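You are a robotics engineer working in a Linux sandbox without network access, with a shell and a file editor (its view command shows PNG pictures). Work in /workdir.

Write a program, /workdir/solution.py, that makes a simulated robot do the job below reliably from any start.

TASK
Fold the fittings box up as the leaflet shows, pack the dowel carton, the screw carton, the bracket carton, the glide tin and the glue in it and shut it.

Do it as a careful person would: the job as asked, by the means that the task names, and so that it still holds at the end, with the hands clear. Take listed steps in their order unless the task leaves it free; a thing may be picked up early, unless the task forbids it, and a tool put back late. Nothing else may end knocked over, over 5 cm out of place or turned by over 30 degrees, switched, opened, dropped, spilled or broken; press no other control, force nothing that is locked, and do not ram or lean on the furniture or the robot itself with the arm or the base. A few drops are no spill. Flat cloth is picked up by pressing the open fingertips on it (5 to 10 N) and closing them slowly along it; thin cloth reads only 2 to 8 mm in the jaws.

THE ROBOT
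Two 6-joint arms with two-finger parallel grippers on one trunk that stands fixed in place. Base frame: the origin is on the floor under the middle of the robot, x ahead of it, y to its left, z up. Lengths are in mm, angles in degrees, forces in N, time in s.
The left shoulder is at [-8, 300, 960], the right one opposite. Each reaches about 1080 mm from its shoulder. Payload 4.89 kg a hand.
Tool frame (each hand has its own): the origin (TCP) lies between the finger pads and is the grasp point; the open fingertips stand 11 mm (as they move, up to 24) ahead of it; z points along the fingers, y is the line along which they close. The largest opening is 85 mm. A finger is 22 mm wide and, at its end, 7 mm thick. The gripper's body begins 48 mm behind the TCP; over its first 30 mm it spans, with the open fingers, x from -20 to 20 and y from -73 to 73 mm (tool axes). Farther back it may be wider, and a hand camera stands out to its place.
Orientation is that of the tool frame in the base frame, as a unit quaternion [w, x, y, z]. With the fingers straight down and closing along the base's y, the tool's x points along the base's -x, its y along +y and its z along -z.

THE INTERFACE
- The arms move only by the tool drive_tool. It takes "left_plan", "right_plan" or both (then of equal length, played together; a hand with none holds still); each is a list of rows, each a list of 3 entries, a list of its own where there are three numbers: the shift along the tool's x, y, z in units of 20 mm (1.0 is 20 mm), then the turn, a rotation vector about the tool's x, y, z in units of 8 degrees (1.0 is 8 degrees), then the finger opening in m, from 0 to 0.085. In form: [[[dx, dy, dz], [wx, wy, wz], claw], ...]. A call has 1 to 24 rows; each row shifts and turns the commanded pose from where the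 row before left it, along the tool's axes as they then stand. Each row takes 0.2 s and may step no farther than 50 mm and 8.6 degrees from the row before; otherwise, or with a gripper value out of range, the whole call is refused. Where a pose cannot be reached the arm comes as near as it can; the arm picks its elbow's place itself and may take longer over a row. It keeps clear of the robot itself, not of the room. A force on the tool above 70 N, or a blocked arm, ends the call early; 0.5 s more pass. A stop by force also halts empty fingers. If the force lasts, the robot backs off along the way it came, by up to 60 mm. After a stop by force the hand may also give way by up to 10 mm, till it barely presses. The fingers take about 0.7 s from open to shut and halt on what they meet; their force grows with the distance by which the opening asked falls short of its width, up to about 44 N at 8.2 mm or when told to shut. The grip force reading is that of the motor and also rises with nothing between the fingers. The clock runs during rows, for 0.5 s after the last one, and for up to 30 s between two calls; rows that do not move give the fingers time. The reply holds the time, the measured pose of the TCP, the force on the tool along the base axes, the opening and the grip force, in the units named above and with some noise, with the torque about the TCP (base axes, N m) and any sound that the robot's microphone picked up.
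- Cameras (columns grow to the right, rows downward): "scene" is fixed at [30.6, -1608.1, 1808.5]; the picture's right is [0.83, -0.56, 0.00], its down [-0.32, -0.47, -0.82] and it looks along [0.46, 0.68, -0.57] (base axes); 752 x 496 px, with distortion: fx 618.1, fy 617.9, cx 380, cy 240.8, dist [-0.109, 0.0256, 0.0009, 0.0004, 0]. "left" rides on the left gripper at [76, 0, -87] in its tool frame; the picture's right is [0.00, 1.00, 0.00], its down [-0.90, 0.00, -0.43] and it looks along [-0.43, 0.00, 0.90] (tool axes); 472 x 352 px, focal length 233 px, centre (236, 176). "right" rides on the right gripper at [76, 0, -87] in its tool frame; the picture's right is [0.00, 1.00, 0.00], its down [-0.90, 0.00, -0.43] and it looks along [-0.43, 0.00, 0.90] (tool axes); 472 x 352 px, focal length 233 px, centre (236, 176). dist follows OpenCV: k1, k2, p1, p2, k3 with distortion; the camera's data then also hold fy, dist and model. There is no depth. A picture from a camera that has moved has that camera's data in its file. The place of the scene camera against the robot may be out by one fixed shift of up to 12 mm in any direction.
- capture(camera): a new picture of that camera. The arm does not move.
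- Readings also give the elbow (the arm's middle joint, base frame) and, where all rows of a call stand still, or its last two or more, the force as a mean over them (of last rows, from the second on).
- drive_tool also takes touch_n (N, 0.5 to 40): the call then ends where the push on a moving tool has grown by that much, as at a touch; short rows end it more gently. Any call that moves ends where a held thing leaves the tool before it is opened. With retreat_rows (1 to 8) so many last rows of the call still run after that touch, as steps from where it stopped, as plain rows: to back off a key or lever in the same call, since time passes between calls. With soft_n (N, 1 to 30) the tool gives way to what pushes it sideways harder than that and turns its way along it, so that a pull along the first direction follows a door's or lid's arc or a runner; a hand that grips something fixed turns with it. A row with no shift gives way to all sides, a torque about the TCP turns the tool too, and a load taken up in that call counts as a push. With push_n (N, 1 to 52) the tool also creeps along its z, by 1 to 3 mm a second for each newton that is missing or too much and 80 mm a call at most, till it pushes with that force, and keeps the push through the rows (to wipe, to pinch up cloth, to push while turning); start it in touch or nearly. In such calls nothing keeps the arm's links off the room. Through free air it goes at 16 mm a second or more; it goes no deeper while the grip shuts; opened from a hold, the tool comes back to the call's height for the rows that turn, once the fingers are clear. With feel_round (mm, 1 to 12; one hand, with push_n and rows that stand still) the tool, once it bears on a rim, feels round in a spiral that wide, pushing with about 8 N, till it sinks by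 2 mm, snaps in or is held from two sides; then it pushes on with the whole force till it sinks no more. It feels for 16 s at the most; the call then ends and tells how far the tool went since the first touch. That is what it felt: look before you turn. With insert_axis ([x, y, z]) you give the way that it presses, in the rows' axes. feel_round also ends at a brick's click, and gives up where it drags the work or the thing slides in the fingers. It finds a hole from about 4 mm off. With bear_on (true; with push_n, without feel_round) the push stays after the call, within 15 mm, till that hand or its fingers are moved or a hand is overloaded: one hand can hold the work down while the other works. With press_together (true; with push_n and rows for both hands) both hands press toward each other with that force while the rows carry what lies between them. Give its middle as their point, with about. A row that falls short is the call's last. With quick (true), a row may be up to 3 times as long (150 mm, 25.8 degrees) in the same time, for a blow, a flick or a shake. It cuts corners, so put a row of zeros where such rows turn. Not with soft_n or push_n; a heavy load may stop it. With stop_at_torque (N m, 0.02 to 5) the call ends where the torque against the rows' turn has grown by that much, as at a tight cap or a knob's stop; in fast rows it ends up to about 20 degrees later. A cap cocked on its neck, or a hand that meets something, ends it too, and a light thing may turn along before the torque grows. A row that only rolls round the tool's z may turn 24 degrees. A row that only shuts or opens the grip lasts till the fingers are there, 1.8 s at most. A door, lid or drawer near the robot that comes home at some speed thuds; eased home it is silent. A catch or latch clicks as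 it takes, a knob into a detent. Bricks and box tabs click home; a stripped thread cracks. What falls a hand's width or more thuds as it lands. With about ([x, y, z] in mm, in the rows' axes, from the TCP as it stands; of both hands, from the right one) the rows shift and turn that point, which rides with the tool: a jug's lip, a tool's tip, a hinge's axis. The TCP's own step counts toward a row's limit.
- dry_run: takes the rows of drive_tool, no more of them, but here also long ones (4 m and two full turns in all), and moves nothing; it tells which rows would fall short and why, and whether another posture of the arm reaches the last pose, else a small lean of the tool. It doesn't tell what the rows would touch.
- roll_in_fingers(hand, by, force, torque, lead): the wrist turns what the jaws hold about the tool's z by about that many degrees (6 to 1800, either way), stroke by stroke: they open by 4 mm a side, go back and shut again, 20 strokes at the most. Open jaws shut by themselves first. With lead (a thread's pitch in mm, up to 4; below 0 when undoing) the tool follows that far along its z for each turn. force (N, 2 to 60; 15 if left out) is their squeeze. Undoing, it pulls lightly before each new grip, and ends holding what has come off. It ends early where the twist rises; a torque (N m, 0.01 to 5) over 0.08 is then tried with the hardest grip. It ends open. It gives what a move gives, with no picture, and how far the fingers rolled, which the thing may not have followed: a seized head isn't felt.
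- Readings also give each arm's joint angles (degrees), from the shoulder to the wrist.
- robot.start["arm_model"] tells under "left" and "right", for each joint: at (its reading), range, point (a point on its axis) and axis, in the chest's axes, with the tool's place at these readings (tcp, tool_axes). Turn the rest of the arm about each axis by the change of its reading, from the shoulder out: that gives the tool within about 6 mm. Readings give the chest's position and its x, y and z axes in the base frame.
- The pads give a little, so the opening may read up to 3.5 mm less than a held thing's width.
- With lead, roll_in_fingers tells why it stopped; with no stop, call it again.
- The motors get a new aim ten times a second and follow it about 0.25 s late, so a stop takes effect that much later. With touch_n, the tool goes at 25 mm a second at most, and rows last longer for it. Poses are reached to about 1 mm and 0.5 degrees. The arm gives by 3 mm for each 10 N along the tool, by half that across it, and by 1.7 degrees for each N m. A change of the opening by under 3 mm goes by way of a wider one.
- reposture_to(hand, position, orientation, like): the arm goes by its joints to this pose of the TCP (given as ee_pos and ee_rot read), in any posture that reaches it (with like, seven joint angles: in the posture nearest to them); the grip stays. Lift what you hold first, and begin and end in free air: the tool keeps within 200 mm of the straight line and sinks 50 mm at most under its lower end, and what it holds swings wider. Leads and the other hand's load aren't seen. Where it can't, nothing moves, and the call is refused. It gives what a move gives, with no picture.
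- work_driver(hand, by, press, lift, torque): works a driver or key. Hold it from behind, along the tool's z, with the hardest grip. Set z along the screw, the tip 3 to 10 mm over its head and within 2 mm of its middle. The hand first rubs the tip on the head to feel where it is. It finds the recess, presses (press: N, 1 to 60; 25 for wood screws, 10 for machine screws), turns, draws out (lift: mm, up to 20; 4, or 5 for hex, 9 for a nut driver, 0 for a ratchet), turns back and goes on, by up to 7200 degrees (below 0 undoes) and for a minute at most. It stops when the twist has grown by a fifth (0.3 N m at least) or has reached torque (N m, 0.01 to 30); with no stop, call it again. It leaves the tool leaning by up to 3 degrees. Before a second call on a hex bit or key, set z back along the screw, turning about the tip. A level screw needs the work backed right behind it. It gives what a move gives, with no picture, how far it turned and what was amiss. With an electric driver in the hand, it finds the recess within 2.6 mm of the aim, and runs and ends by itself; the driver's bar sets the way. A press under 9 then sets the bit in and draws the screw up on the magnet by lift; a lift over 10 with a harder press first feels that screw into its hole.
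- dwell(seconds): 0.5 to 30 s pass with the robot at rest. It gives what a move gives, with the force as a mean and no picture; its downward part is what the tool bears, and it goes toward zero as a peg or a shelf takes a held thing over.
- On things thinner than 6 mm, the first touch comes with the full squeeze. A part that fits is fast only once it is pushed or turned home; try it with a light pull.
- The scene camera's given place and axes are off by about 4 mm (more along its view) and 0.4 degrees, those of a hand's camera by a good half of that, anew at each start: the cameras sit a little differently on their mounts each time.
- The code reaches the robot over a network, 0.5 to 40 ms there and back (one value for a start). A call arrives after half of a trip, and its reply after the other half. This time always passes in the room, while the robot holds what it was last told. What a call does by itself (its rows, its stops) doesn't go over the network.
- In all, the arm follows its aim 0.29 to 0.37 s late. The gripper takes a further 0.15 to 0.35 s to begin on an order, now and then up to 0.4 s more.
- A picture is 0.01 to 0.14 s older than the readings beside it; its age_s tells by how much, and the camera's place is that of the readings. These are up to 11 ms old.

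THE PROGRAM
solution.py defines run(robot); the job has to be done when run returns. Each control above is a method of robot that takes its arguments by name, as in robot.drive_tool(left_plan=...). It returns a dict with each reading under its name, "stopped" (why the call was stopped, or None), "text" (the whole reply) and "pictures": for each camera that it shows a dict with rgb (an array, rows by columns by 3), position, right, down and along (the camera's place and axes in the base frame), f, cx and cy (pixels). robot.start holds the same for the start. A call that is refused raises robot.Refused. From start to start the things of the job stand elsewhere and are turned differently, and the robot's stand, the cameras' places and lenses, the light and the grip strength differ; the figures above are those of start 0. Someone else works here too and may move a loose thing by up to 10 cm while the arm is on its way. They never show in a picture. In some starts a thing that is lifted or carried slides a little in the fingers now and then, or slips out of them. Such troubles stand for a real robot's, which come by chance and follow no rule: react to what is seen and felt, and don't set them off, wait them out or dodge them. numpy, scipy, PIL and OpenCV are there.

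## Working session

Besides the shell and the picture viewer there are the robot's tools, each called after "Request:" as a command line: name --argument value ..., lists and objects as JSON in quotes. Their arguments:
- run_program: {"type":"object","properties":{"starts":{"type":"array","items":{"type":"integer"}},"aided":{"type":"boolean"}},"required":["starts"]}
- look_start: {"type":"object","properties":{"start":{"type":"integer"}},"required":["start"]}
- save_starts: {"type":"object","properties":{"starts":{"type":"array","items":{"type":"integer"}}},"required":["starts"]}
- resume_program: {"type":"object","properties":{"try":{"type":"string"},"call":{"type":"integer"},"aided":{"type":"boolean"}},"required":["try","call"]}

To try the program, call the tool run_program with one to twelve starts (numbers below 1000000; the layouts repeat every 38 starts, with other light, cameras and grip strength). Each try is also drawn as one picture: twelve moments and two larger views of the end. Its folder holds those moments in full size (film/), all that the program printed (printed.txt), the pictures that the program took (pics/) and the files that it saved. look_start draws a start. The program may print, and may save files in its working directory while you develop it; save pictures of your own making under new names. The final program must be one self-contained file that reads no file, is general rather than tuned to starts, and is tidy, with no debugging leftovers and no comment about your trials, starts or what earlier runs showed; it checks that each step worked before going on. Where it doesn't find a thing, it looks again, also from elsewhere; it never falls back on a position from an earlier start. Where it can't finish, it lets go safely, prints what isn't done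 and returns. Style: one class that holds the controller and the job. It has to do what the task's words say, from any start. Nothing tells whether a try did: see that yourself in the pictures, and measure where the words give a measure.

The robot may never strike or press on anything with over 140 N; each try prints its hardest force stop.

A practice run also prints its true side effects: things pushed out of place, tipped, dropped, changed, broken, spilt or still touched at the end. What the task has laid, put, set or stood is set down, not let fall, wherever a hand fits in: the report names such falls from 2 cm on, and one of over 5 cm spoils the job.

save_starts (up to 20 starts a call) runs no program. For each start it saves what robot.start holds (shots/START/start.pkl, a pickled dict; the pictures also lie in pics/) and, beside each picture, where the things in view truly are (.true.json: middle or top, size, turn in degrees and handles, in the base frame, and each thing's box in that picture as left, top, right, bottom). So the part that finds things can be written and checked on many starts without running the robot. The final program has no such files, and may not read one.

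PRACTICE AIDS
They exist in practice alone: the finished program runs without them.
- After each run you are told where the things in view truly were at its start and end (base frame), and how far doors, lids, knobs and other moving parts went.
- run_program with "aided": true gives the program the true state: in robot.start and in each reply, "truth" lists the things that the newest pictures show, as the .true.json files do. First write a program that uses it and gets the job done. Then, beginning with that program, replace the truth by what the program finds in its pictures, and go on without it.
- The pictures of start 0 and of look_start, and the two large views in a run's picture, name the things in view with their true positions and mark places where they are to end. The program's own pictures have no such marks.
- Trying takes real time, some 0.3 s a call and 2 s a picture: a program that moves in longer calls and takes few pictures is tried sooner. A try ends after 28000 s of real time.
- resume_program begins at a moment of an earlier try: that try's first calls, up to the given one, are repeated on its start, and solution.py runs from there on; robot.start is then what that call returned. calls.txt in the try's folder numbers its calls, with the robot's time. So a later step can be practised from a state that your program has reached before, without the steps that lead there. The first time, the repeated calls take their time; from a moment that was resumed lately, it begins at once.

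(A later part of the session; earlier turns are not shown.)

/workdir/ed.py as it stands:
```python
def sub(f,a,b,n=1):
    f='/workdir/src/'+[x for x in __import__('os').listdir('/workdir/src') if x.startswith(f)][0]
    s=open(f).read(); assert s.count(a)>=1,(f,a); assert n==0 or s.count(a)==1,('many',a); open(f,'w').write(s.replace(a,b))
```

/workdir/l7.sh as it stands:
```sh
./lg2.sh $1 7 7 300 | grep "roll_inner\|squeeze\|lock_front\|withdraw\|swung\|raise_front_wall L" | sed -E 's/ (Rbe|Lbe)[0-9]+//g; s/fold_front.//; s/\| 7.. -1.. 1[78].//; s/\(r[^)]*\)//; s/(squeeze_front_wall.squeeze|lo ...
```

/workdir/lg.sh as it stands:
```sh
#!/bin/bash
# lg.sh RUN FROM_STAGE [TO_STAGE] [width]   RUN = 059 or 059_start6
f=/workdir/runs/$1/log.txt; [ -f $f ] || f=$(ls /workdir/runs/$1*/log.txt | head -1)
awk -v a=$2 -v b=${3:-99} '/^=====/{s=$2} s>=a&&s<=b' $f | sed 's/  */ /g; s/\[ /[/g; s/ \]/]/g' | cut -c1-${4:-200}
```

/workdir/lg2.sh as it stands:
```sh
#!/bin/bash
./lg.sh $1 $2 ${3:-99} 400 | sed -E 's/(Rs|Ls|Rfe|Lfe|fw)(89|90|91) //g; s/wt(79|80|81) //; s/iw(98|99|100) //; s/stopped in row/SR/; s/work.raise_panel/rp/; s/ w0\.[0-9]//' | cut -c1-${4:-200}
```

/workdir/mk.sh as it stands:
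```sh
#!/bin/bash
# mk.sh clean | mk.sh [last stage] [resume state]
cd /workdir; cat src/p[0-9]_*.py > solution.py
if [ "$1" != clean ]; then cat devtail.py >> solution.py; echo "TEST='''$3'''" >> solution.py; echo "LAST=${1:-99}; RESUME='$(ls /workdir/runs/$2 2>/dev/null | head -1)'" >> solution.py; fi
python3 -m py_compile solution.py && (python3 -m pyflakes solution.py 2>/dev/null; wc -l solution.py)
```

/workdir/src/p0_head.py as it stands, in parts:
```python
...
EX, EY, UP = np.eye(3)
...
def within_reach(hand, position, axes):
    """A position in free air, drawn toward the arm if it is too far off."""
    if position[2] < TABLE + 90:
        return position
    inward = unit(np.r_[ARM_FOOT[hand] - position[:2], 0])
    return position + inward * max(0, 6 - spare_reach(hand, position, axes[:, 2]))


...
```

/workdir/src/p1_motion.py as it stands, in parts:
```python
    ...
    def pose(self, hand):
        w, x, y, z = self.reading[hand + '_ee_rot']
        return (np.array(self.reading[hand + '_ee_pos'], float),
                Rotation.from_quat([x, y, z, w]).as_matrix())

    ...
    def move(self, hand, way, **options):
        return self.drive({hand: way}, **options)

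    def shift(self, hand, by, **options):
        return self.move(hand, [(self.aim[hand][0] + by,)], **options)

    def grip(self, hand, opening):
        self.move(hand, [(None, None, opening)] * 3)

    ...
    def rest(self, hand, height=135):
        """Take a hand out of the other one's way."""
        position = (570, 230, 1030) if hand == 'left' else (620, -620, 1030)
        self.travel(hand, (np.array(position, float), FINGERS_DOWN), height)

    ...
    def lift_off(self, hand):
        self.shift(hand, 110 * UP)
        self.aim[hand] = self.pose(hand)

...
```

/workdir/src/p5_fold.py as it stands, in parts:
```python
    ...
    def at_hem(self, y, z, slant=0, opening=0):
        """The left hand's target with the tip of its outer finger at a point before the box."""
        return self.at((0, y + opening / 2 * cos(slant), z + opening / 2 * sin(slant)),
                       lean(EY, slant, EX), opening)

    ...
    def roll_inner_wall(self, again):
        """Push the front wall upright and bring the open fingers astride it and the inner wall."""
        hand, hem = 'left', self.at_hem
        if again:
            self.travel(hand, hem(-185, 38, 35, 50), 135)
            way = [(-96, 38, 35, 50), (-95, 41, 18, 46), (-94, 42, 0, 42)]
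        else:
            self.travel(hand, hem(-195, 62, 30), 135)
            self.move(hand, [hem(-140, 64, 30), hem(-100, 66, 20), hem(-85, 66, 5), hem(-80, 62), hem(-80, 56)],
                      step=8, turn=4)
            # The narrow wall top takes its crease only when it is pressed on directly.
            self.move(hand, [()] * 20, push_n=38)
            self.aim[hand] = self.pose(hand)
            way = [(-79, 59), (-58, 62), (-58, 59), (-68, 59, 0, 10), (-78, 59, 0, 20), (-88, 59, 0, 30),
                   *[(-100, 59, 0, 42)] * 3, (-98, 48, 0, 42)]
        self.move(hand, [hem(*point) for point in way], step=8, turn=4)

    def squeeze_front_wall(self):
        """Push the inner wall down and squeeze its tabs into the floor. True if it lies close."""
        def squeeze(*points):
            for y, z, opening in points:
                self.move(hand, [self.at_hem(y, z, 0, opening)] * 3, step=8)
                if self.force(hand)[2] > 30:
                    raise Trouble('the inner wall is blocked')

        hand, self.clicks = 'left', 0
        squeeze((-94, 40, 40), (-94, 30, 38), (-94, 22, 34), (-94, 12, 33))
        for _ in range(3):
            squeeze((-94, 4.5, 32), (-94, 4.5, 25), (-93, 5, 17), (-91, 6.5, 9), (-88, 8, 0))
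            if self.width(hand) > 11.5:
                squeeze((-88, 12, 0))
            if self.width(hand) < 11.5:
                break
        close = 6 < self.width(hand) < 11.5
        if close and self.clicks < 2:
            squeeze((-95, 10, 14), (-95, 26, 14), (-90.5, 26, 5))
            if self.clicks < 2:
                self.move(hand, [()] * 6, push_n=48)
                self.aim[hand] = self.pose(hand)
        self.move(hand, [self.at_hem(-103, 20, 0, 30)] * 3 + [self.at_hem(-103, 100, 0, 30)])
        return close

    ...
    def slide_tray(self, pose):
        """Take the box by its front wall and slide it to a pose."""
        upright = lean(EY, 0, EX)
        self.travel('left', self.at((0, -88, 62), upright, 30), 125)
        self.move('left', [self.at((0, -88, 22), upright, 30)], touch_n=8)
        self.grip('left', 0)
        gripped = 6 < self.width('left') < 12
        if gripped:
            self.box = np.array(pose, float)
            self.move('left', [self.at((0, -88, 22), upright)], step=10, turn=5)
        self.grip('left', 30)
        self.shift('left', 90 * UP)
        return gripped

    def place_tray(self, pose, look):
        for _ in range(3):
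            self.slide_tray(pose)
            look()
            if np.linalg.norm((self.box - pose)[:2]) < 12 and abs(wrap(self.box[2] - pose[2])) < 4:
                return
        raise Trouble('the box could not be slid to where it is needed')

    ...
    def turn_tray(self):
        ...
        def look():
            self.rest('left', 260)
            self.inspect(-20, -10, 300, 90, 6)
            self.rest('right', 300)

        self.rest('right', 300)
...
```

```bash
cd /workdir; ./lg2.sh 060_start12 7 7 170 | sed -E 's/ (Rbe|Lbe)[0-9]+//g' | head -150
```

```text
===== 7 raise and lock the front wall call 244
245 574s hold_down/go R[-0.8 37.1 58.7] F[-0.1 0.1 -0.4] | 757 -168 182 Rs86 Ls82 Rfe81 Lfe76 
246 576s hold_down/go R[2.3 34.2 15.9] F[-0.4 0.3 -0.2] | 757 -168 182 Rs86 Ls82 Rfe81 Lfe76 
247 577s hold_down/go R[-0. 34.8 12.7] F[0.8 0.6 -0.4] | 757 -168 182 Rs86 Ls82 Rfe81 Lfe76 
248 578s fold_front/hold_down R[-0.3 34.7 6.8] F[-0.5 0.6 2.3] | 757 -168 182 Rs86 Ls82 Rfe81 Lfe76 TOUCH
249 580s hold_down/bear_down R[-0.7 34.8 6.] F[11.5 -0.2 39.5] | 757 -168 182 Rs86 Ls82 Rfe81 Lfe76 
250 582s hold_down/bear_down R[-0.7 34.8 6.] F[3.5 -0. 40.7] | 757 -168 182 Rs86 Ls82 Rfe81 Lfe76 
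251 584s raise_front_wall/go L[-0.9 -173.9 44.7] F[0.5 0.6 0.3] w60.0 (r[3 -1 40]z6.0) | 757 -168 182 Rs86 Ls82 Lfe76 
252 586s skim/go L[2.6 -173.7 11.4] F[-0.3 0. 0.1] w60.0 (r[2 1 40]z6.0) | 757 -168 182 Rs86 Rfe81 Lfe76 
253 588s skim/go L[-1.1 -174.3 8.2] F[0.3 -0.9 0.2] w60.0 (r[3 -1 40]z6.0) | 757 -168 182 Rs86 Rfe81 Lfe76 
254 589s raise_front_wall/skim L[-1.6 -174. 3.8] F[-0. -0.9 1.1] w60.0 (r[3 -1 42]z6.0) | 757 -168 182 Rs86 Rfe81 Lfe76 TOUCH
255 589s raise_front_wall/skim L[-1.4 -174.7 3.6] F[0.5 0.1 2.7] w60.0 (r[3 -1 40]z6.0) | 757 -168 182 Rs86 Rfe81 Lfe76 
256 591s fold_front/raise_front_wall L[-0.9 -165.6 3.5] F[-0.2 -2. 2.4] w60.1 (r[2 0 41]z6.0) | 757 -168 182 Rs86 Rfe81 Lfe76 TOUCH
257 592s fold_front/raise_front_wall L[-1.4 -165. 3.5] F[2.5 -11.3 5.1] w61.7 (r[2 1 40]z6.0) | 757 -168 182 Rs86 Rfe81 Lfe76 
258 595s fold_front/raise_front_wall L[-1.5 -146.1 42.7] F[-0.9 -12. 9.3] w62.0 (r[3 2 41]z6.0) | 757 -168 182 Rs86 Rfe81 Lfe76 wt19 iw31 
259 597s fold_front/raise_front_wall L[-0.6 -173.2 4.3] F[0.4 0.7 3.1] w59.8 (r[2 1 41]z6.0) | 757 -168 182 Rs86 Rfe81 Lfe76 wt5 iw10 
260 600s fold_front/raise_front_wall L[-1.7 -142.3 33.3] F[2.4 -6.7 3.1] w60.8 (r[3 0 40]z6.0) | 757 -168 182 Rs86 Rfe81 Lfe76 wt20 iw35 
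261 602s fold_front/raise_front_wall L[-1. -155.7 31.7] F[-3.6 5.7 0.3] w3.1 (r[3 2 41]z6.0) | 757 -168 182 Rs86 Rfe81 Lfe76 fw10 wt19 iw35 
262 606s fold_front/raise_front_wall L[-0.9 -87.9 79.4] F[1.7 -2.4 3.4] w3.1 (r[2 -1 40]z6.0) | 757 -168 182 Rs84 wt3 iw5 
263 608s fold_front/raise_front_wall L[-1.7 -126.1 111.3] F[0.4 -0.2 0.2] w30.3 (r[2 -2 40]z6.0) | 757 -168 182 Rs84 Ls79 Lfe76 fw44 wt7 iw16 
264 611s lock_front_wall/go L[-1.2 -197.6 57.1] F[-0.7 0.3 0.1] (r[3 0 42]z6.0) | 757 -168 182 Rs84 Ls79 Lfe76 fw44 wt7 iw16 
265 617s fold_front/lock_front_wall L[1. -54.8 64.8] F[0.1 -1.1 5.7] (r[2 0 41]z6.0) | 757 -168 182 Rs83 Rfe110 Lfe102 fw92 wt34 iw41 
266 619s fold_front/lock_front_wall L[1.8 -73.8 54.1] F[1.4 0.5 6.8] w42.0 (r[2 -2 41]z6.0) | 757 -168 182 Rs82 Rfe98 Lfe97 wt35 iw59 
267 621s fold_front/lock_front_wall L[1.6 -71.8 43.8] F[3.6 -3.6 4.2] w41.5 (r[3 -1 40]z6.0) | 757 -168 182 Rs82 Rfe94 Lfe94 wt32 iw79 
268 623s fold_front/lock_front_wall L[1.2 -73. 38.7] F[6.3 -5.8 15.5] w40.0 (r[2 -1 41]z6.0) | 757 -168 182 Rs83 Rfe93 Lfe93 wt30 iw90 
269 624s fold_front/lock_front_wall L[0.9 -74.6 34.] F[6.9 -5.7 21.3] w37.0 (r[1 0 40]z6.0) | 758 -168 182 Rs84 Rfe92 Lfe92 wt30 
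270 626s fold_front/lock_front_wall L[0.9 -74.8 27.2] F[7.1 -6. 26.] w38.2 (r[0 0 40]z6.0) | 758 -168 182 Rs85 Rfe92 Lfe92 wt34 iw107 
271 627s fold_front/lock_front_wall L[1. -76.3 20.5] F[7.1 -5.7 25.9] w37.2 (r[0 1 39]z6.0) | 758 -168 182 Rs86 wt41 iw111 
272 628s fold_front/lock_front_wall L[-0.1 -80.1 9.5] F[-2.5 -1.6 -5.] w24.7 (r[2 0 41]z6.0) | 758 -168 182 Rs87 wt43 iw116 SR 3 (left hand): the held thing l
273 630s fold_front/lock_front_wall L[-0.9 -81.3 9.3] F[-0.7 2.3 -0.3] w39.4 (r[1 -1 41]z6.0) | 758 -168 182 Rs87 wt36 iw112 
274 631s fold_front/lock_front_wall L[-0.4 -83.2 5.3] F[0.1 5.8 0.] w18.4 (r[2 -1 40]z6.0) | 758 -168 182 Rs87 wt43 iw124 
275 632s fold_front/lock_front_wall L[-0.5 -86.9 5.7] F[0.2 3.7 0.2] w11.3 (r[3 -1 41]z6.0) | 758 -168 182 Rs88 wt54 iw123 
276 634s fold_front/lock_front_wall L[-0.2 -87.8 5.9] F[-2.4 4. -4.4] w9.3 (r[3 -1 42]z6.0) | 758 -168 182 Rs88 wt58 iw122 
277 635s fold_front/lock_front_wall L[-0.9 -84.5 11.5] F[0.6 -4.5 -0.3] w15.7 (r[2 0 41]z6.0) | 758 -168 182 Rs88 wt50 iw120 
278 637s fold_front/lock_front_wall L[-0.7 -84.1 24.2] F[0.4 -6.8 -7.9] w16.2 (r[3 1 41]z5.9) | 758 -168 182 Rs88 wt42 iw122 
279 639s fold_front/lock_front_wall L[-0.6 -87.2 24.6] F[-1. -3.6 -6.8] w9.3 (r[2 1 41]z5.9) | 758 -168 182 Rs88 wt56 iw123 
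280 640s fold_front/lock_front_wall L[-0.7 -87.3 24.5] F[6.4 -8.6 14.7] w9.3 (r[2 1 39]z5.9) | 758 -168 182 Rs88 wt58 iw121 
281 641s fold_front/lock_front_wall L[-0.7 -87.4 24.4] F[5.1 -2.5 15.2] w9.3 (r[2 1 41]z5.9) | 758 -168 182 Rs88 wt59 iw120 
282 643s fold_front/lock_front_wall L[-1.1 -91.8 101.9] F[0.6 -0. 0.2] w30.1 (r[3 2 40]z5.9) | 758 -168 182 Rs88 Ls87 Rfe86 fw51 wt31 iw72 
283 644s fold_front/lift_off R[2.6 35.2 93.9] F[-0.5 0.6 -0.2] | 758 -168 182 Rs88 Rfe86 Lfe85 fw51 wt31 iw72 
284 648s make_way/go L[15.9 -354.6 145.2] F[-0.3 0.1 -0.3] | 758 -168 182 Rs88 Ls87 Rfe86 Lfe85 fw51 iw72 
285 653s inspect/go R[10.7 -0.6 279.5] F[-0.7 -0.7 -0.5] | 758 -168 182 Rs88 Ls87 Rfe86 Lfe85 fw51 wt31 iw72 
286 LOOK right look_at_tray inspect
 = fit_box n=200 
 = locate True [757.3 -168. 181.7] err[-0.7 0. -0.3]
287 658s hold_down/go R[-0.2 32.7 60.] F[-0.3 0.1 0.] | 758 -168 182 Rs88 Ls87 Rfe86 Lfe85 fw51 iw72 
288 659s hold_down/go R[0.9 38.4 11.3] F[-0.1 0. 0.7] | 758 -168 182 Rs88 Ls87 Rfe86 Lfe85 fw51 iw72 
289 660s hold_down/go R[0.7 35.4 13.4] F[-1. 0.1 0.5] | 758 -168 182 Rs88 Ls87 Rfe86 Lfe85 fw51 iw72 
290 662s fold_front/hold_down R[0.9 35.5 6.8] F[0.4 0.5 1.4] | 758 -168 182 Rs88 Ls87 Rfe86 Lfe85 fw51 iw72 TOUCH
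291 664s hold_down/bear_down R[0.7 35.6 5.9] F[12.2 -1.1 39.6] | 758 -168 182 Rs88 Ls87 Rfe86 Lfe85 fw51 iw72 
292 665s hold_down/bear_down R[0.7 35.7 5.9] F[1.9 -1.8 38.7] | 758 -168 182 Rs88 Ls87 Rfe86 Lfe85 fw51 iw72 
293 668s lock_front_wall/go L[3. -163.1 52.3] F[0.4 0.6 -0.5] w49.7 (r[2 0 39]z5.9) | 758 -168 182 Rs88 Ls87 Rfe86 fw51 wt31 iw72 
294 673s fold_front/lock_front_wall L[-2.6 -73.4 41.4] F[-1.1 -1.3 -0.4] w42.0 (r[2 0 38]z5.9) | 758 -168 182 Rs87 fw88 wt34 iw82 
295 674s fold_front/lock_front_wall L[-2.2 -74.9 40.2] F[0.3 -1.2 1.9] w40.0 (r[2 0 39]z5.9) | 758 -168 182 Rs87 fw87 wt35 iw84 
296 676s fold_front/lock_front_wall L[-2.4 -76.1 30.4] F[1. 0.1 1.3] w37.8 (r[1 -1 39]z5.9) | 758 -168 182 Rs87 fw87 wt39 iw93 
297 678s fold_front/lock_front_wall L[-2.3 -78. 23.] F[-0.1 0.6 0.3] w34.6 (r[2 0 39]z5.9) | 758 -168 182 Rs87 fw88 wt42 iw101 
298 679s fold_front/lock_front_wall L[-2.5 -78. 13.3] F[0.2 2.1 0.] w33.6 (r[3 -1 39]z5.9) | 758 -168 182 Rs87 fw88 wt43 iw106 
299 681s fold_front/lock_front_wall L[-3.5 -77.2 4.8] F[-2.6 6. -0.4] w34.0 (r[2 0 40]z5.9) | 758 -168 182 Rs87 fw88 wt34 iw111 
300 682s fold_front/lock_front_wall L[-3. -80.9 4.2] F[0.1 -0.7 0.4] w24.2 (r[3 -1 39]z5.9) | 758 -168 182 Rs87 wt41 iw118 SR 3 (left hand): the held thing le
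301 684s fold_front/lock_front_wall L[-0.2 -80.6 4.5] F[-1. 3.5 -1.5] w25.8 (r[2 -1 39]z5.9) | 758 -168 182 Rs87 wt41 iw116 
302 685s fold_front/lock_front_wall L[-0.2 -83.9 3.8] F[0.1 1.9 -0.5] w18.1 (r[1 0 39]z5.9) | 758 -168 182 Rs88 wt45 iw122 
303 688s fold_front/lock_front_wall L[0.7 -87.6 5.] F[0.1 -1.1 0.7] w10.7 (r[2 -1 39]z5.9) | 758 -168 182 Rs88 wt57 iw120 
304 689s fold_front/lock_front_wall L[0.6 -88.3 5.] F[1.7 -1.5 -2.1] w9.3 (r[2 0 39]z5.9) | 758 -168 182 Rs88 wt58 iw121 
305 690s fold_front/lock_front_wall L[-0.2 -84.3 8.2] F[2. -10.2 -0.9] w16.0 (r[1 0 38]z5.9) | 758 -168 182 Rs88 wt52 iw119 
306 692s fold_front/lock_front_wall L[-0.6 -84. 21.5] F[-1. -7.1 -6.9] w16.0 (r[4 0 42]z6.0) | 758 -169 182 Rs88 wt46 iw120 
307 694s fold_front/lock_front_wall L[-0.4 -87.7 22.3] F[0.7 -2.4 -5.9] w9.4 (r[4 0 42]z6.0) | 758 -169 182 Rs88 wt58 iw122 
308 695s fold_front/lock_front_wall L[-0.5 -87.6 22.2] F[8. -9.7 16.5] w9.4 (r[2 0 39]z6.0) | 758 -169 182 Rs88 wt59 iw120 
309 697s fold_front/lock_front_wall L[-0.6 -87.7 22.2] F[2.5 -6.1 17.4] w9.4 (r[2 0 40]z6.0) | 758 -169 182 Rs88 wt59 iw120 
310 698s fold_front/lock_front_wall L[2.3 -88.2 100.2] F[0.1 0.2 -0.2] w30.0 (r[3 0 40]z6.0) | 758 -169 182 Rs88 Ls87 Rfe86 fw51 wt32 iw72 
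311 700s fold_front/lift_off R[4.9 34.9 98.] F[-0.6 0. -0.4] | 758 -169 182 Rs88 Rfe86 Lfe85 fw51 wt32 iw72 
312 704s make_way/go L[20.7 -346.9 143.3] F[-0.4 -0.7 0.3] | 758 -169 182 Rs88 Ls87 Rfe86 Lfe85 fw51 iw72 
313 709s inspect/go R[10.2 -0.9 274.1] F[0.7 0.2 0.2] | 758 -169 182 Rs88 Ls87 Rfe86 Lfe85 fw51 wt32 iw72 
314 LOOK right look_at_tray inspect
 = fit_box n=186 
 = locate True [757.8 -168.3 181.7] err[-0.2 0.7 -0.3]
315 714s hold_down/go R[-0. 35.8 60.] F[-0.3 0.6 -0.7] | 758 -169 182 Rs88 Ls87 Rfe86 Lfe85 fw51 iw72 
316 715s hold_down/go R[-0.2 33.9 13.7] F[-0. -0.8 0.] | 758 -169 182 Rs88 Ls87 Rfe86 Lfe85 fw51 iw72 
317 717s hold_down/go R[0.5 34.7 12.6] F[0.2 0.7 0.6] | 758 -169 182 Rs88 Ls87 Rfe86 Lfe85 fw51 iw72 
318 718s fold_front/hold_down R[0.2 34.6 6.5] F[0.4 0.2 0.3] | 758 -169 182 Rs88 Ls87 Rfe86 Lfe85 fw51 iw72 TOUCH
319 720s hold_down/bear_down R[0.1 34.7 5.9] F[11.3 -0.7 39.8] | 758 -169 182 Rs88 Ls87 Rfe86 Lfe85 fw51 iw72 
320 721s hold_down/bear_down R[0.1 34.8 5.9] F[4.8 -1.9 39.1] | 758 -169 182 Rs88 Ls87 Rfe86 Lfe85 fw51 iw72 
321 725s lock_front_wall/go L[0.2 -161.3 53.9] F[0.2 -0.1 -0.4] w49.8 (r[4 -3 40]z5.9) | 758 -169 182 Rs88 Ls87 Rfe86 fw51 wt32 iw72 
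322 730s fold_front/lock_front_wall L[-0.8 -74.3 40.8] F[-0.5 -1.2 0.9] w41.8 (r[5 -2 38]z5.9) | 759 -169 182 Rs87 fw86 wt36 iw82 
323 731s fold_front/lock_front_wall L[-0.9 -75.7 38.8] F[-0.2 -1.3 1.9] w39.9 (r[3 -1 40]z5.9) | 759 -169 182 Rs87 fw86 wt37 iw85 
324 733s fold_front/lock_front_wall L[0.3 -76.5 29.4] F[-0.3 0.6 1.4] w38.4 (r[4 -2 39]z5.9) | 759 -169 182 Rs87 fw86 wt40 iw94 
325 734s fold_front/lock_front_wall L[-0.7 -78.5 21.1] F[1.3 1.8 0.7] w34.4 (r[4 -2 38]z5.9) | 759 -169 182 Rs87 fw88 wt43 iw102 
326 736s fold_front/lock_front_wall L[-0.9 -79.8 9.9] F[-1.8 2. -0.3] w33.0 (r[3 -2 39]z5.9) | 759 -169 182 Rs88 fw88 wt44 iw109 
327 737s fold_front/lock_front_wall L[-0.8 -80.8 2.5] F[0.3 0.6 2.2] w33.0 (r[4 -2 38]z5.9) | 759 -169 182 Rs88 wt45 iw109 
328 738s fold_front/lock_front_wall L[-0.9 -81.7 2.2] F[0.4 6.6 1.2] w25.9 (r[4 -2 39]z5.9) | 759 -169 182 Rs88 wt44 iw116 
329 739s fold_front/lock_front_wall L[-0.8 -85.5 2.6] F[0.1 6. -0.6] w17.2 (r[5 -2 39]z5.9) | 759 -169 182 Rs88 wt48 iw123 
330 740s fold_front/lock_front_wall L[-0.5 -87.4 2.6] F[-1.1 7. -0.1] w9.8 (r[3 -3 39]z5.9) | 759 -169 182 Rs88 wt57 iw121 
331 742s fold_front/lock_front_wall L[-0.5 -88. 2.6] F[-0.3 9.1 -2.6] w9.1 (r[4 -3 39]z5.9) | 759 -169 182 Rs88 wt59 iw120 
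332 743s fold_front/lock_front_wall L[-0.5 -84.7 6.4] F[1.3 -2.2 -1.6] w15.2 (r[3 -2 38]z5.9) | 759 -169 182 Rs88 wt50 iw121 
333 745s fold_front/lock_front_wall L[-0.4 -84.5 18.8] F[0.3 -3.3 -6.9] w15.2 (r[4 -1 40]z5.9) | 759 -169 182 Rs88 wt48 iw121 
334 747s fold_front/lock_front_wall L[-0.3 -87.6 19.8] F[-1.6 3. -5.2] w9.0 (r[4 -1 39]z5.9) | 759 -169 182 Rs88 wt58 iw122 
335 748s fold_front/lock_front_wall L[-0.5 -87.6 19.7] F[7. -2.1 15.5] w9.0 (r[3 -1 38]z5.9) | 759 -169 182 Rs88 wt59 iw120 
336 750s fold_front/lock_front_wall L[-0.5 -87.6 19.7] F[6. 1.3 15.1] w9.0 (r[3 -2 38]z5.9) | 759 -169 182 Rs88 wt59 iw120 
337 751s fold_front/lock_front_wall L[-1.4 -89.9 97.] F[-0.4 0. 0.8] w29.9 (r[3 -2 38]z5.9) | 759 -169 182 Rs88 Ls87 Lfe85 fw51 wt32 iw73 
338 752s fold_front/lift_off R[0.6 36.7 94.8] F[0.9 0.3 0.] | 759 -169 182 Rs88 Rfe86 Lfe85 fw51 wt32 iw73 
339 756s make_way/go L[17.1 -351.8 142.] F[0.2 0.1 -0.1] | 759 -169 182 Rs88 Ls87 Rfe86 Lfe85 fw51 iw73 
340 762s inspect/go R[13.4 -1.7 276.5] F[-0.1 0.2 0.6] | 759 -169 182 Rs88 Ls87 Rfe86 Lfe85 fw51 wt32 iw73 
341 LOOK right look_at_tray inspect
 = fit_box n=182 
 = locate True [758.1 -168.7 181.8] err[-0.9 0.3 -0.2]
342 766s hold_down/go R[2. 35.8 63.6] F[0.9 0.6 0.1] | 759 -169 182 Rs88 Ls87 Rfe86 Lfe85 fw51 iw73 
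343 768s hold_down/go R[-0.2 35.4 8.2] F[-0.4 0.1 0.] | 759 -169 182 Rs88 Ls87 Rfe86 Lfe85 fw51 iw73 
344 770s hold_down/go R[-0.7 34.7 13.3] F[0. 0. -0.4] | 759 -169 182 Rs88 Ls87 Rfe86 Lfe85 fw51 iw73 
345 771s fold_front/hold_down R[-1. 34.8 6.7] F[0.2 -0.4 0.7] | 759 -169 182 Rs88 Ls87 Rfe86 Lfe85 fw51 iw73 TOUCH
346 772s hold_down/bear_down R[-1. 34.9 6.2] F[12.3 -0.4 39.6] | 759 -169 182 Rs88 Ls87 Rfe86 Lfe85 fw51 iw73 
347 774s hold_down/bear_down R[-0.9 34.9 6.2] F[0.1 -1.6 40.4] | 759 -169 182 Rs88 Ls87 Rfe86 Lfe85 fw51 iw73 
348 778s lock_front_wall/go L[0.2 -164.8 53.2] F[-0.2 -0.1 0.1] w49.6 (r[1 -2 40]z6.2) | 759 -169 182 Rs88 Ls87 Rfe86 fw51 wt32 iw73 
349 784s fold_front/lock_front_wall L[0.4 -72.7 42.3] F[-1.3 -5.1 0.5] w49.3 (r[0 -2 40]z6.2) | 759 -169 182 Rs87 fw85 wt10 iw96 
350 785s fold_front/lock_front_wall L[0.5 -73.3 42.] F[1.1 -3.8 5.3] w48.7 (r[0 -2 41]z6.2) | 759 -169 182 Rs87 fw84 wt6 iw101 
351 786s fold_front/lock_front_wall L[0.5 -74. 41.7] F[3.3 -4.5 19.7] w48.2 (r[-1 -2 40]z6.2) | 759 -169 182 Rs87 fw84 wt6 iw102 
352 788s fold_front/lock_front_wall L[0.5 -75.6 28.4] F[0.9 -1.9 11.5] w43.7 (r[-1 -2 39]z6.2) | 759 -169 182 Rs88 fw84 wt7 iw118 
353 790s fold_front/lock_front_wall L[0.5 -76.5 11.1] F[-0.7 -1.4 -0.4] w34.3 (r[0 -1 40]z6.2) | 759 -169 182 fw88 wt31 iw114 SR 4 (left hand): the held thing
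354 790s fold_front/lock_front_wall L[0.4 -77.4 11.1] F[2.5 0.4 -3.7] w34.3 (r[0 -1 41]z6.2) | 759 -169 182 fw87 wt32 iw114 
355 792s fold_front/lock_front_wall L[-0.5 -78. 7.6] F[1.7 -0.9 0.] w47.3 (r[0 -2 41]z6.2) | 759 -169 182 fw78 wt26 iw96 SR 3 (left hand): the held thing left
356 792s fold_front/lock_front_wall L[-0.5 -78.8 6.9] F[1.6 -4.2 0.4] w46.9 (r[-1 -2 41]z6.2) | 759 -169 182 fw78 wt16 iw107 
357 794s fold_front/lock_front_wall L[-0.5 -79. 7.] F[-1.1 4.6 0.2] w46.9 (r[0 -1 41]z6.2) | 759 -169 182 fw77 wt16 iw107 
358 795s fold_front/lock_front_wall L[-0.1 -79.9 7.] F[-3.9 13.1 -2.8] w47.4 (r[1 -3 42]z6.3) | 759 -169 182 fw77 wt17 iw107 
359 796s fold_front/lock_front_wall L[0.2 -82.1 7.2] F[-0.2 14. -5.3] w49.2 (r[1 -5 41]z6.0) | 759 -168 182 fw75 wt17 iw106 
360 797s fold_front/lock_front_wall L[0.2 -83. 7.4] F[-1.4 13.6 -5.4] w49.8 (r[2 -6 42]z6.0) | 758 -168 182 fw74 wt17 iw106 
361 799s fold_front/lock_front_wall L[1.3 -83.4 10.5] F[-3.6 14. -7.4] w50.4 (r[1 -6 39]z6.9) | 758 -167 182 Rfe88 Lfe88 fw73 wt17 iw105 
362 800s fold_front/lock_front_wall L[-0.2 -81.7 7.] F[2.5 -7.8 -1.1] w48.7 (r[0 -3 38]z6.0) | 759 -168 182 fw76 wt17 iw106 
363 801s fold_front/lock_front_wall L[-0.3 -81.6 7.1] F[-2.6 1.7 -1.4] w48.7 (r[0 -4 39]z6.0) | 759 -168 182 fw76 wt17 iw106 
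364 803s fold_front/lock_front_wall L[0.4 -82.3 7.3] F[-4.7 8.6 -4.5] w49.9 (r[1 -3 39]z6.1) | 758 -168 182 fw75 wt17 iw106 
365 804s fold_front/lock_front_wall L[0.4 -83.1 7.4] F[-1.4 11.5 -4.4] w49.9 (r[2 -5 39]z6.1) | 758 -168 182 fw74 wt17 iw105 
366 805s fold_front/lock_front_wall L[0.3 -83.7 7.4] F[-1.3 11.9 -6.3] w50.2 (r[2 -5 38]z6.2) | 758 -168 182 fw74 wt17 iw105 
367 806s fold_front/lock_front_wall L[0.2 -84. 10.3] F[2. 13.2 -7.] w50.6 (r[2 -6 42]z6.8) | 758 -167 182 Lfe88 fw73 wt17 iw105 
368 808s fold_front/lock_front_wall L[-0.6 -81. 7.5] F[2.3 -9.8 -0.3] w47.6 (r[2 -4 40]z5.9) | 759 -168 182 fw77 wt15 iw108 
369 809s fold_front/lock_front_wall L[-0.5 -80.6 7.7] F[-3.6 2. -0.7] w47.3 (r[1 -4 39]z5.9) | 759 -168 182 fw77 wt15 iw109 
370 810s fold_front/lock_front_wall L[-0.2 -81. 7.7] F[-4.8 9.2 -0.7] w47.3 (r[1 -3 39]z6.0) | 759 -168 182 fw76 wt14 iw109 
371 812s fold_front/lock_front_wall L[0.6 -82.8 7.6] F[-3.3 10.8 -3.2] w49.1 (r[2 -6 39]z6.0) | 758 -168 182 fw75 wt14 iw108 
372 813s fold_front/lock_front_wall L[0.7 -83.5 7.7] F[-3.6 13.5 -8.] w50.0 (r[3 -5 41]z5.9) | 758 -167 182 fw74 wt15 iw107 
373 814s fold_front/lock_front_wall L[1.1 -83.7 10.6] F[-3.7 15.4 -7.7] w50.8 (r[3 -6 41]z6.8) | 758 -167 182 Lfe88 fw73 wt15 iw107 
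374 817s fold_front/lock_front_wall L[-2.5 -88. 97.8] F[-0.2 0.3 -0.9] w29.7 | 756 -164 183 Ls84 Lfe83 fw51 wt16 iw58 bw3 SR 6 (right hand): the force on the 
375 819s fold_front/withdraw L[-1.9 -88.6 99.6] F[-0.6 0.1 0.7] w44.0 | 756 -163 183 Ls84 Lfe83 fw51 wt16 iw58 bw3 
376 820s withdraw/lift_off L[-0.6 -87.6 211.7] F[-0.4 1. -0.8] w44.0 | 756 -163 183 Ls84 Rfe86 Lfe83 fw51 iw58 bw3 
377 822s fold_front/lift_off R[0.8 35.7 116.6] F[0.1 -0.1 -0.6] | 756 -163 183 Ls84 Rfe86 Lfe83 wt16 iw58 bw3 
378 825s make_way/go L[23.9 -352. 147.2] F[-1. -0.5 0.] | 756 -163 183 Ls84 Rfe86 Lfe83 fw51 iw58 bw3 
379 830s inspect/go R[12.6 -0.2 274.3] F[-0.4 -0.2 0.2] | 756 -163 183 Ls84 Rfe86 Lfe83 fw51 wt16 iw58 
380 LOOK right look_at_tray inspect
 = fit_box n=176 ('side', 1):89 front wall:38 wall top:52
 = locate True [754.5 -165.7 182.7] err[-1.5 -2.7 -0.3]
381 836s hold_down/go R[-2. 35.6 61.2] F[-0.1 0.5 -0.2] | 756 -163 183 Ls84 Rfe86 Lfe83 fw51 iw58 bw3 
382 837s hold_down/go R[1.1 35.8 13.2] F[-1. -0.1 -0.8] | 756 -163 183 Ls84 Rfe86 Lfe83 fw51 iw58 bw3 
383 839s hold_down/go R[0. 34.6 13.4] F[-0.7 0.4 0.2] | 756 -163 183 Ls84 Rfe86 Lfe83 fw51 iw58 bw3 
384 840s fold_front/hold_down R[-0.2 34.7 6.8] F[0.7 -0.2 0.9] | 756 -163 183 Ls84 Rfe86 Lfe83 fw51 iw58 bw3 TOUCH
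385 842s hold_down/bear_down R[-0.5 34.6 5.8] F[11.2 -0.3 39.6] | 757 -163 183 Ls84 Rfe86 Lfe83 fw51 iw58 bw3 
```

```bash
cd /workdir; cat > /tmp/e.py <<'E'
from ed import sub
sub('p5','''            self.move(hand, [hem(-140, 64, 30), hem(-100, 66, 20), hem(-85, 66, 5), hem(-80, 62), hem(-80, 56)],
                      step=8, turn=4)
            # The narrow wall top takes its crease only when it is pressed on directly.
            self.move(hand, [()] * 20, push_n=38)
            self.aim[hand] = self.pose(hand)
''','''            self.move(hand, [hem(-140, 64, 30), hem(-100, 66, 20), hem(-85, 66, 5), hem(-80, 62)], step=8, turn=4)
            # The narrow wall top takes its crease only when it is pressed on directly.
            self.move(hand, [hem(-80, 39)] * 16, step=4)
''')
sub('p5','''                self.move(hand, [()] * 6, push_n=48)
                self.aim[hand] = self.pose(hand)
''','''                self.move(hand, [self.at_hem(-90.5, 9, 0, 5)] * 6, step=4)
''')
sub('p5','''        self.grip('left', 30)
        self.shift('left', 90 * UP)
''','''        self.grip('left', 30)
        self.lift_off('left')
''')
sub('p5','''        self.rest('right', 300)
        self.place_tray((max(725, self.edge + 110), -70, 90), look)''','''        farther = np.clip(self.edge - 620, 0, 20)
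        self.rest('right', 300)
        self.place_tray((725 + farther, -70 + 1.5 * farther, 90), look)''')
sub('p1','''        self.shift(hand, 110 * UP)
        self.aim[hand] = self.pose(hand)''','''        position, axes = self.aim[hand]
        self.move(hand, [(within_reach(hand, position + 110 * UP, axes),)])
        self.aim[hand] = self.pose(hand)''')
E
python3 /tmp/e.py; ./mk.sh 99 '060_start2/state7.pkl' "spy.say('===== 7'); b.claw['left']=30; b.roll_inner_wall(False); b.squeeze_front_wall(); b.lift_off('right'); b.look_at_tray()"
```

```text
1761 solution.py
```

Request:
resume_program --try "060_start2" --call 245 --aided true

```text
start 2: the program ran to its end; ended at 596 s after 25 calls; force stops 0; side effects: none; picture: runs/062_start2/film.png
truly, at the start (base frame, mm): fittings box middle [830.0, -399.0, 741.0], turned 148.0 degrees; dowel carton middle [720.0, -210.0, 753.0], turned 131.0 degrees; fittings box inside top [830.0, -400.0, 743.0], turned 148.0 degrees; screw carton middle [819.0, -130.0, 752.0], turned -99.0 degrees; bracket carton middle [974.0, -163.0, 754.0], turned 157.0 degrees; glide tin middle [748.0, -54.0, 751.0], turned -90.0 degrees; glue middle [1009.0, -27.0, 750.0], turned 149.0 degrees; fittings box right lid wing middle [610.0, -535.0, 741.0], turned to 0.0 degrees (shut 90.0, open 0.0); fittings box right back ear middle [662.0, -431.0, 741.0], turned to 0.0 degrees (shut 90.0, open 0.0); fittings box lid middle [711.0, -593.0, 741.0], turned to -0.0 degrees (shut 90.0, open 0.0); fittings box back wall middle [769.0, -498.0, 741.0], turned to -0.0 degrees (shut 90.0, open 0.0); fittings box right side middle [723.0, -332.0, 741.0], turned to 0.0 degrees (shut 90.0, open 0.0); fittings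 box lid flap middle [654.0, -684.0, 741.0], turned to 0.0 degrees (shut 90.0, open 0.0); fittings box left lid wing middle [808.0, -657.0, 741.0], turned to 0.0 degrees (shut 90.0, open 0.0); fittings box left back ear middle [877.0, -564.0, 741.0], turned to 0.0 degrees (shut 90.0, open 0.0); fittings box right front ear middle [784.0, -232.0, 741.0], turned to -0.0 degrees (shut 90.0, open 0.0)
truly, at the end (base frame, mm): fittings box middle [744.0, -166.0, 741.0], turned -179.0 degrees; dowel carton middle [698.0, -954.0, 753.0], turned 140.0 degrees; fittings box inside top [744.0, -168.0, 743.0], turned -179.0 degrees; screw carton middle [783.0, -924.0, 752.0], turned 145.0 degrees; bracket carton middle [786.0, -836.0, 754.0], turned 151.0 degrees; glide tin middle [698.0, -863.0, 751.0], turned -153.0 degrees; glue middle [860.0, -784.0, 750.0], turned 156.0 degrees; fittings box wall top middle [743.0, -77.0, 792.0], turned to 80.8 degrees (shut 90.0, open 0.0); fittings box inner wall middle [743.0, -81.0, 768.0], turned to 98.3 degrees (shut 90.0, open 0.0); fittings box right side middle [643.0, -167.0, 767.0], turned to 90.4 degrees (shut 90.0, open 0.0); fittings box front wall middle [743.0, -74.0, 767.0], turned to 89.5 degrees (shut 90.0, open 0.0); fittings box right front ear middle [671.0, -79.0, 766.0], turned to 89.6 degrees (shut 90.0, open 0.0); fittings box left side middle [846.0, -164.0, 767.0], turned to 90.0 degrees (shut 90.0, open 0.0); fittings box right back ear middle [672.0, -259.0, 766.0], turned to 82.8 degrees (shut 90.0, open 0.0); fittings box left front ear middle [815.0, -76.0, 767.0], turned to 89.6 degrees (shut 90.0, open 0.0); fittings box left back ear middle [820.0, -259.0, 767.0], turned to 76.7 degrees (shut 90.0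, open 0.0)
truly, parts that move: fittings box right lid wing turns from 90 (shut) to 0 (open) degrees: 0 at the start, 0 to 0 on the way, 0 at the end; fittings box right back ear turns from 90 (shut) to 0 (open) degrees: 0 at the start, 0 to 82.8 on the way, 82.8 at the end; fittings box lid turns from 90 (shut) to 0 (open) degrees: -0 at the start, -0 to -0 on the way, -0 at the end; fittings box back wall turns from 90 (shut) to 0 (open) degrees: -0 at the start, -0 to 0.4 on the way, 0.2 at the end; fittings box right side turns from 90 (shut) to 0 (open) degrees: 0 at the start, 0 to 90.5 on the way, 90.4 at the end; fittings box lid flap turns from 90 (shut) to 0 (open) degrees: 0 at the start, 0 to 0 on the way, 0 at the end; fittings box left lid wing turns from 90 (shut) to 0 (open) degrees: 0 at the start, 0 to 0 on the way, 0 at the end; fittings box left back ear turns from 90 (shut) to 0 (open) degrees: 0 at the start, 0 to 76.7 on the way, 76.7 at the end
```

```bash
cd /workdir; ./l7.sh 062
```

```text
228 roll_inner_wall/go [-196. 62.3] F[-0.2 0.6] Rs83 Ls81 Lfe78 fw43 wt12 iw10 
229 roll_inner_wall [-82.1 64.2] F[-6.5 3.8] Rs81 Rfe124 Lfe116 fw94 wt26 iw17 
230 roll_inner_wall [-77.1 55.2] F[-0.1 27.1] Rs83 Rfe112 Lfe112 fw92 wt65 iw16 
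231 roll_inner_wall [-75.8 50.9] F[2.1 6.9] w42.3 Rs86 Rfe97 Lfe97 wt72 iw23 
232 [-72.1 41.5] F[-0.2 4.] w40.8 Rfe94 Lfe94 wt84 iw25 
233 [-73.4 31.2] F[1.1 3.7] w39.5 fw88 wt97 iw26 
234 [-74.2 25.4] F[-2.2 4.9] w37.2 wt97 iw36 HELD
235 [-75.8 24.9] F[0.6 2.3] w34.5 wt97 iw38 HELD
236 [-76.6 23.2] F[2.4 3.5] w34.3 wt98 iw41 
237 [-77.5 11.4] F[4.8 1.4] w34.2 fw88 wt97 iw52 
238 [-78. 2.6] F[4. -0.5] w32.7 wt97 iw56 
239 [-79.9 2.8] F[9.7 0.4] w26.2 wt96 iw64 
240 [-83.1 3.5] F[5.6 -0.7] w19.8 iw90 
241 [-86.7 4.2] F[1.7 -1.5] w11.7 wt70 iw108 
242 [-87.9 4.4] F[5.2 -3.2] w8.9 wt71 iw110 
243 [-89.1 8.7] F[-0.6 -0.7] w14.3 wt78 iw101 
244 [-88.5 25.] F[1.1 -0.4] w14.3 
245 [-87.9 24.7] F[4.2 0.9] w9.7 iw101 
246 squeeze_front_wall [-87.8 19.4] F[-0.4 19.6] w9.7 heard: click, click
247 squeeze_front_wall [-90.4 99.5] F[0.2 -1.] w29.5 
```

```bash
cd /workdir; ./mk.sh 99
```

```text
1761 solution.py
```

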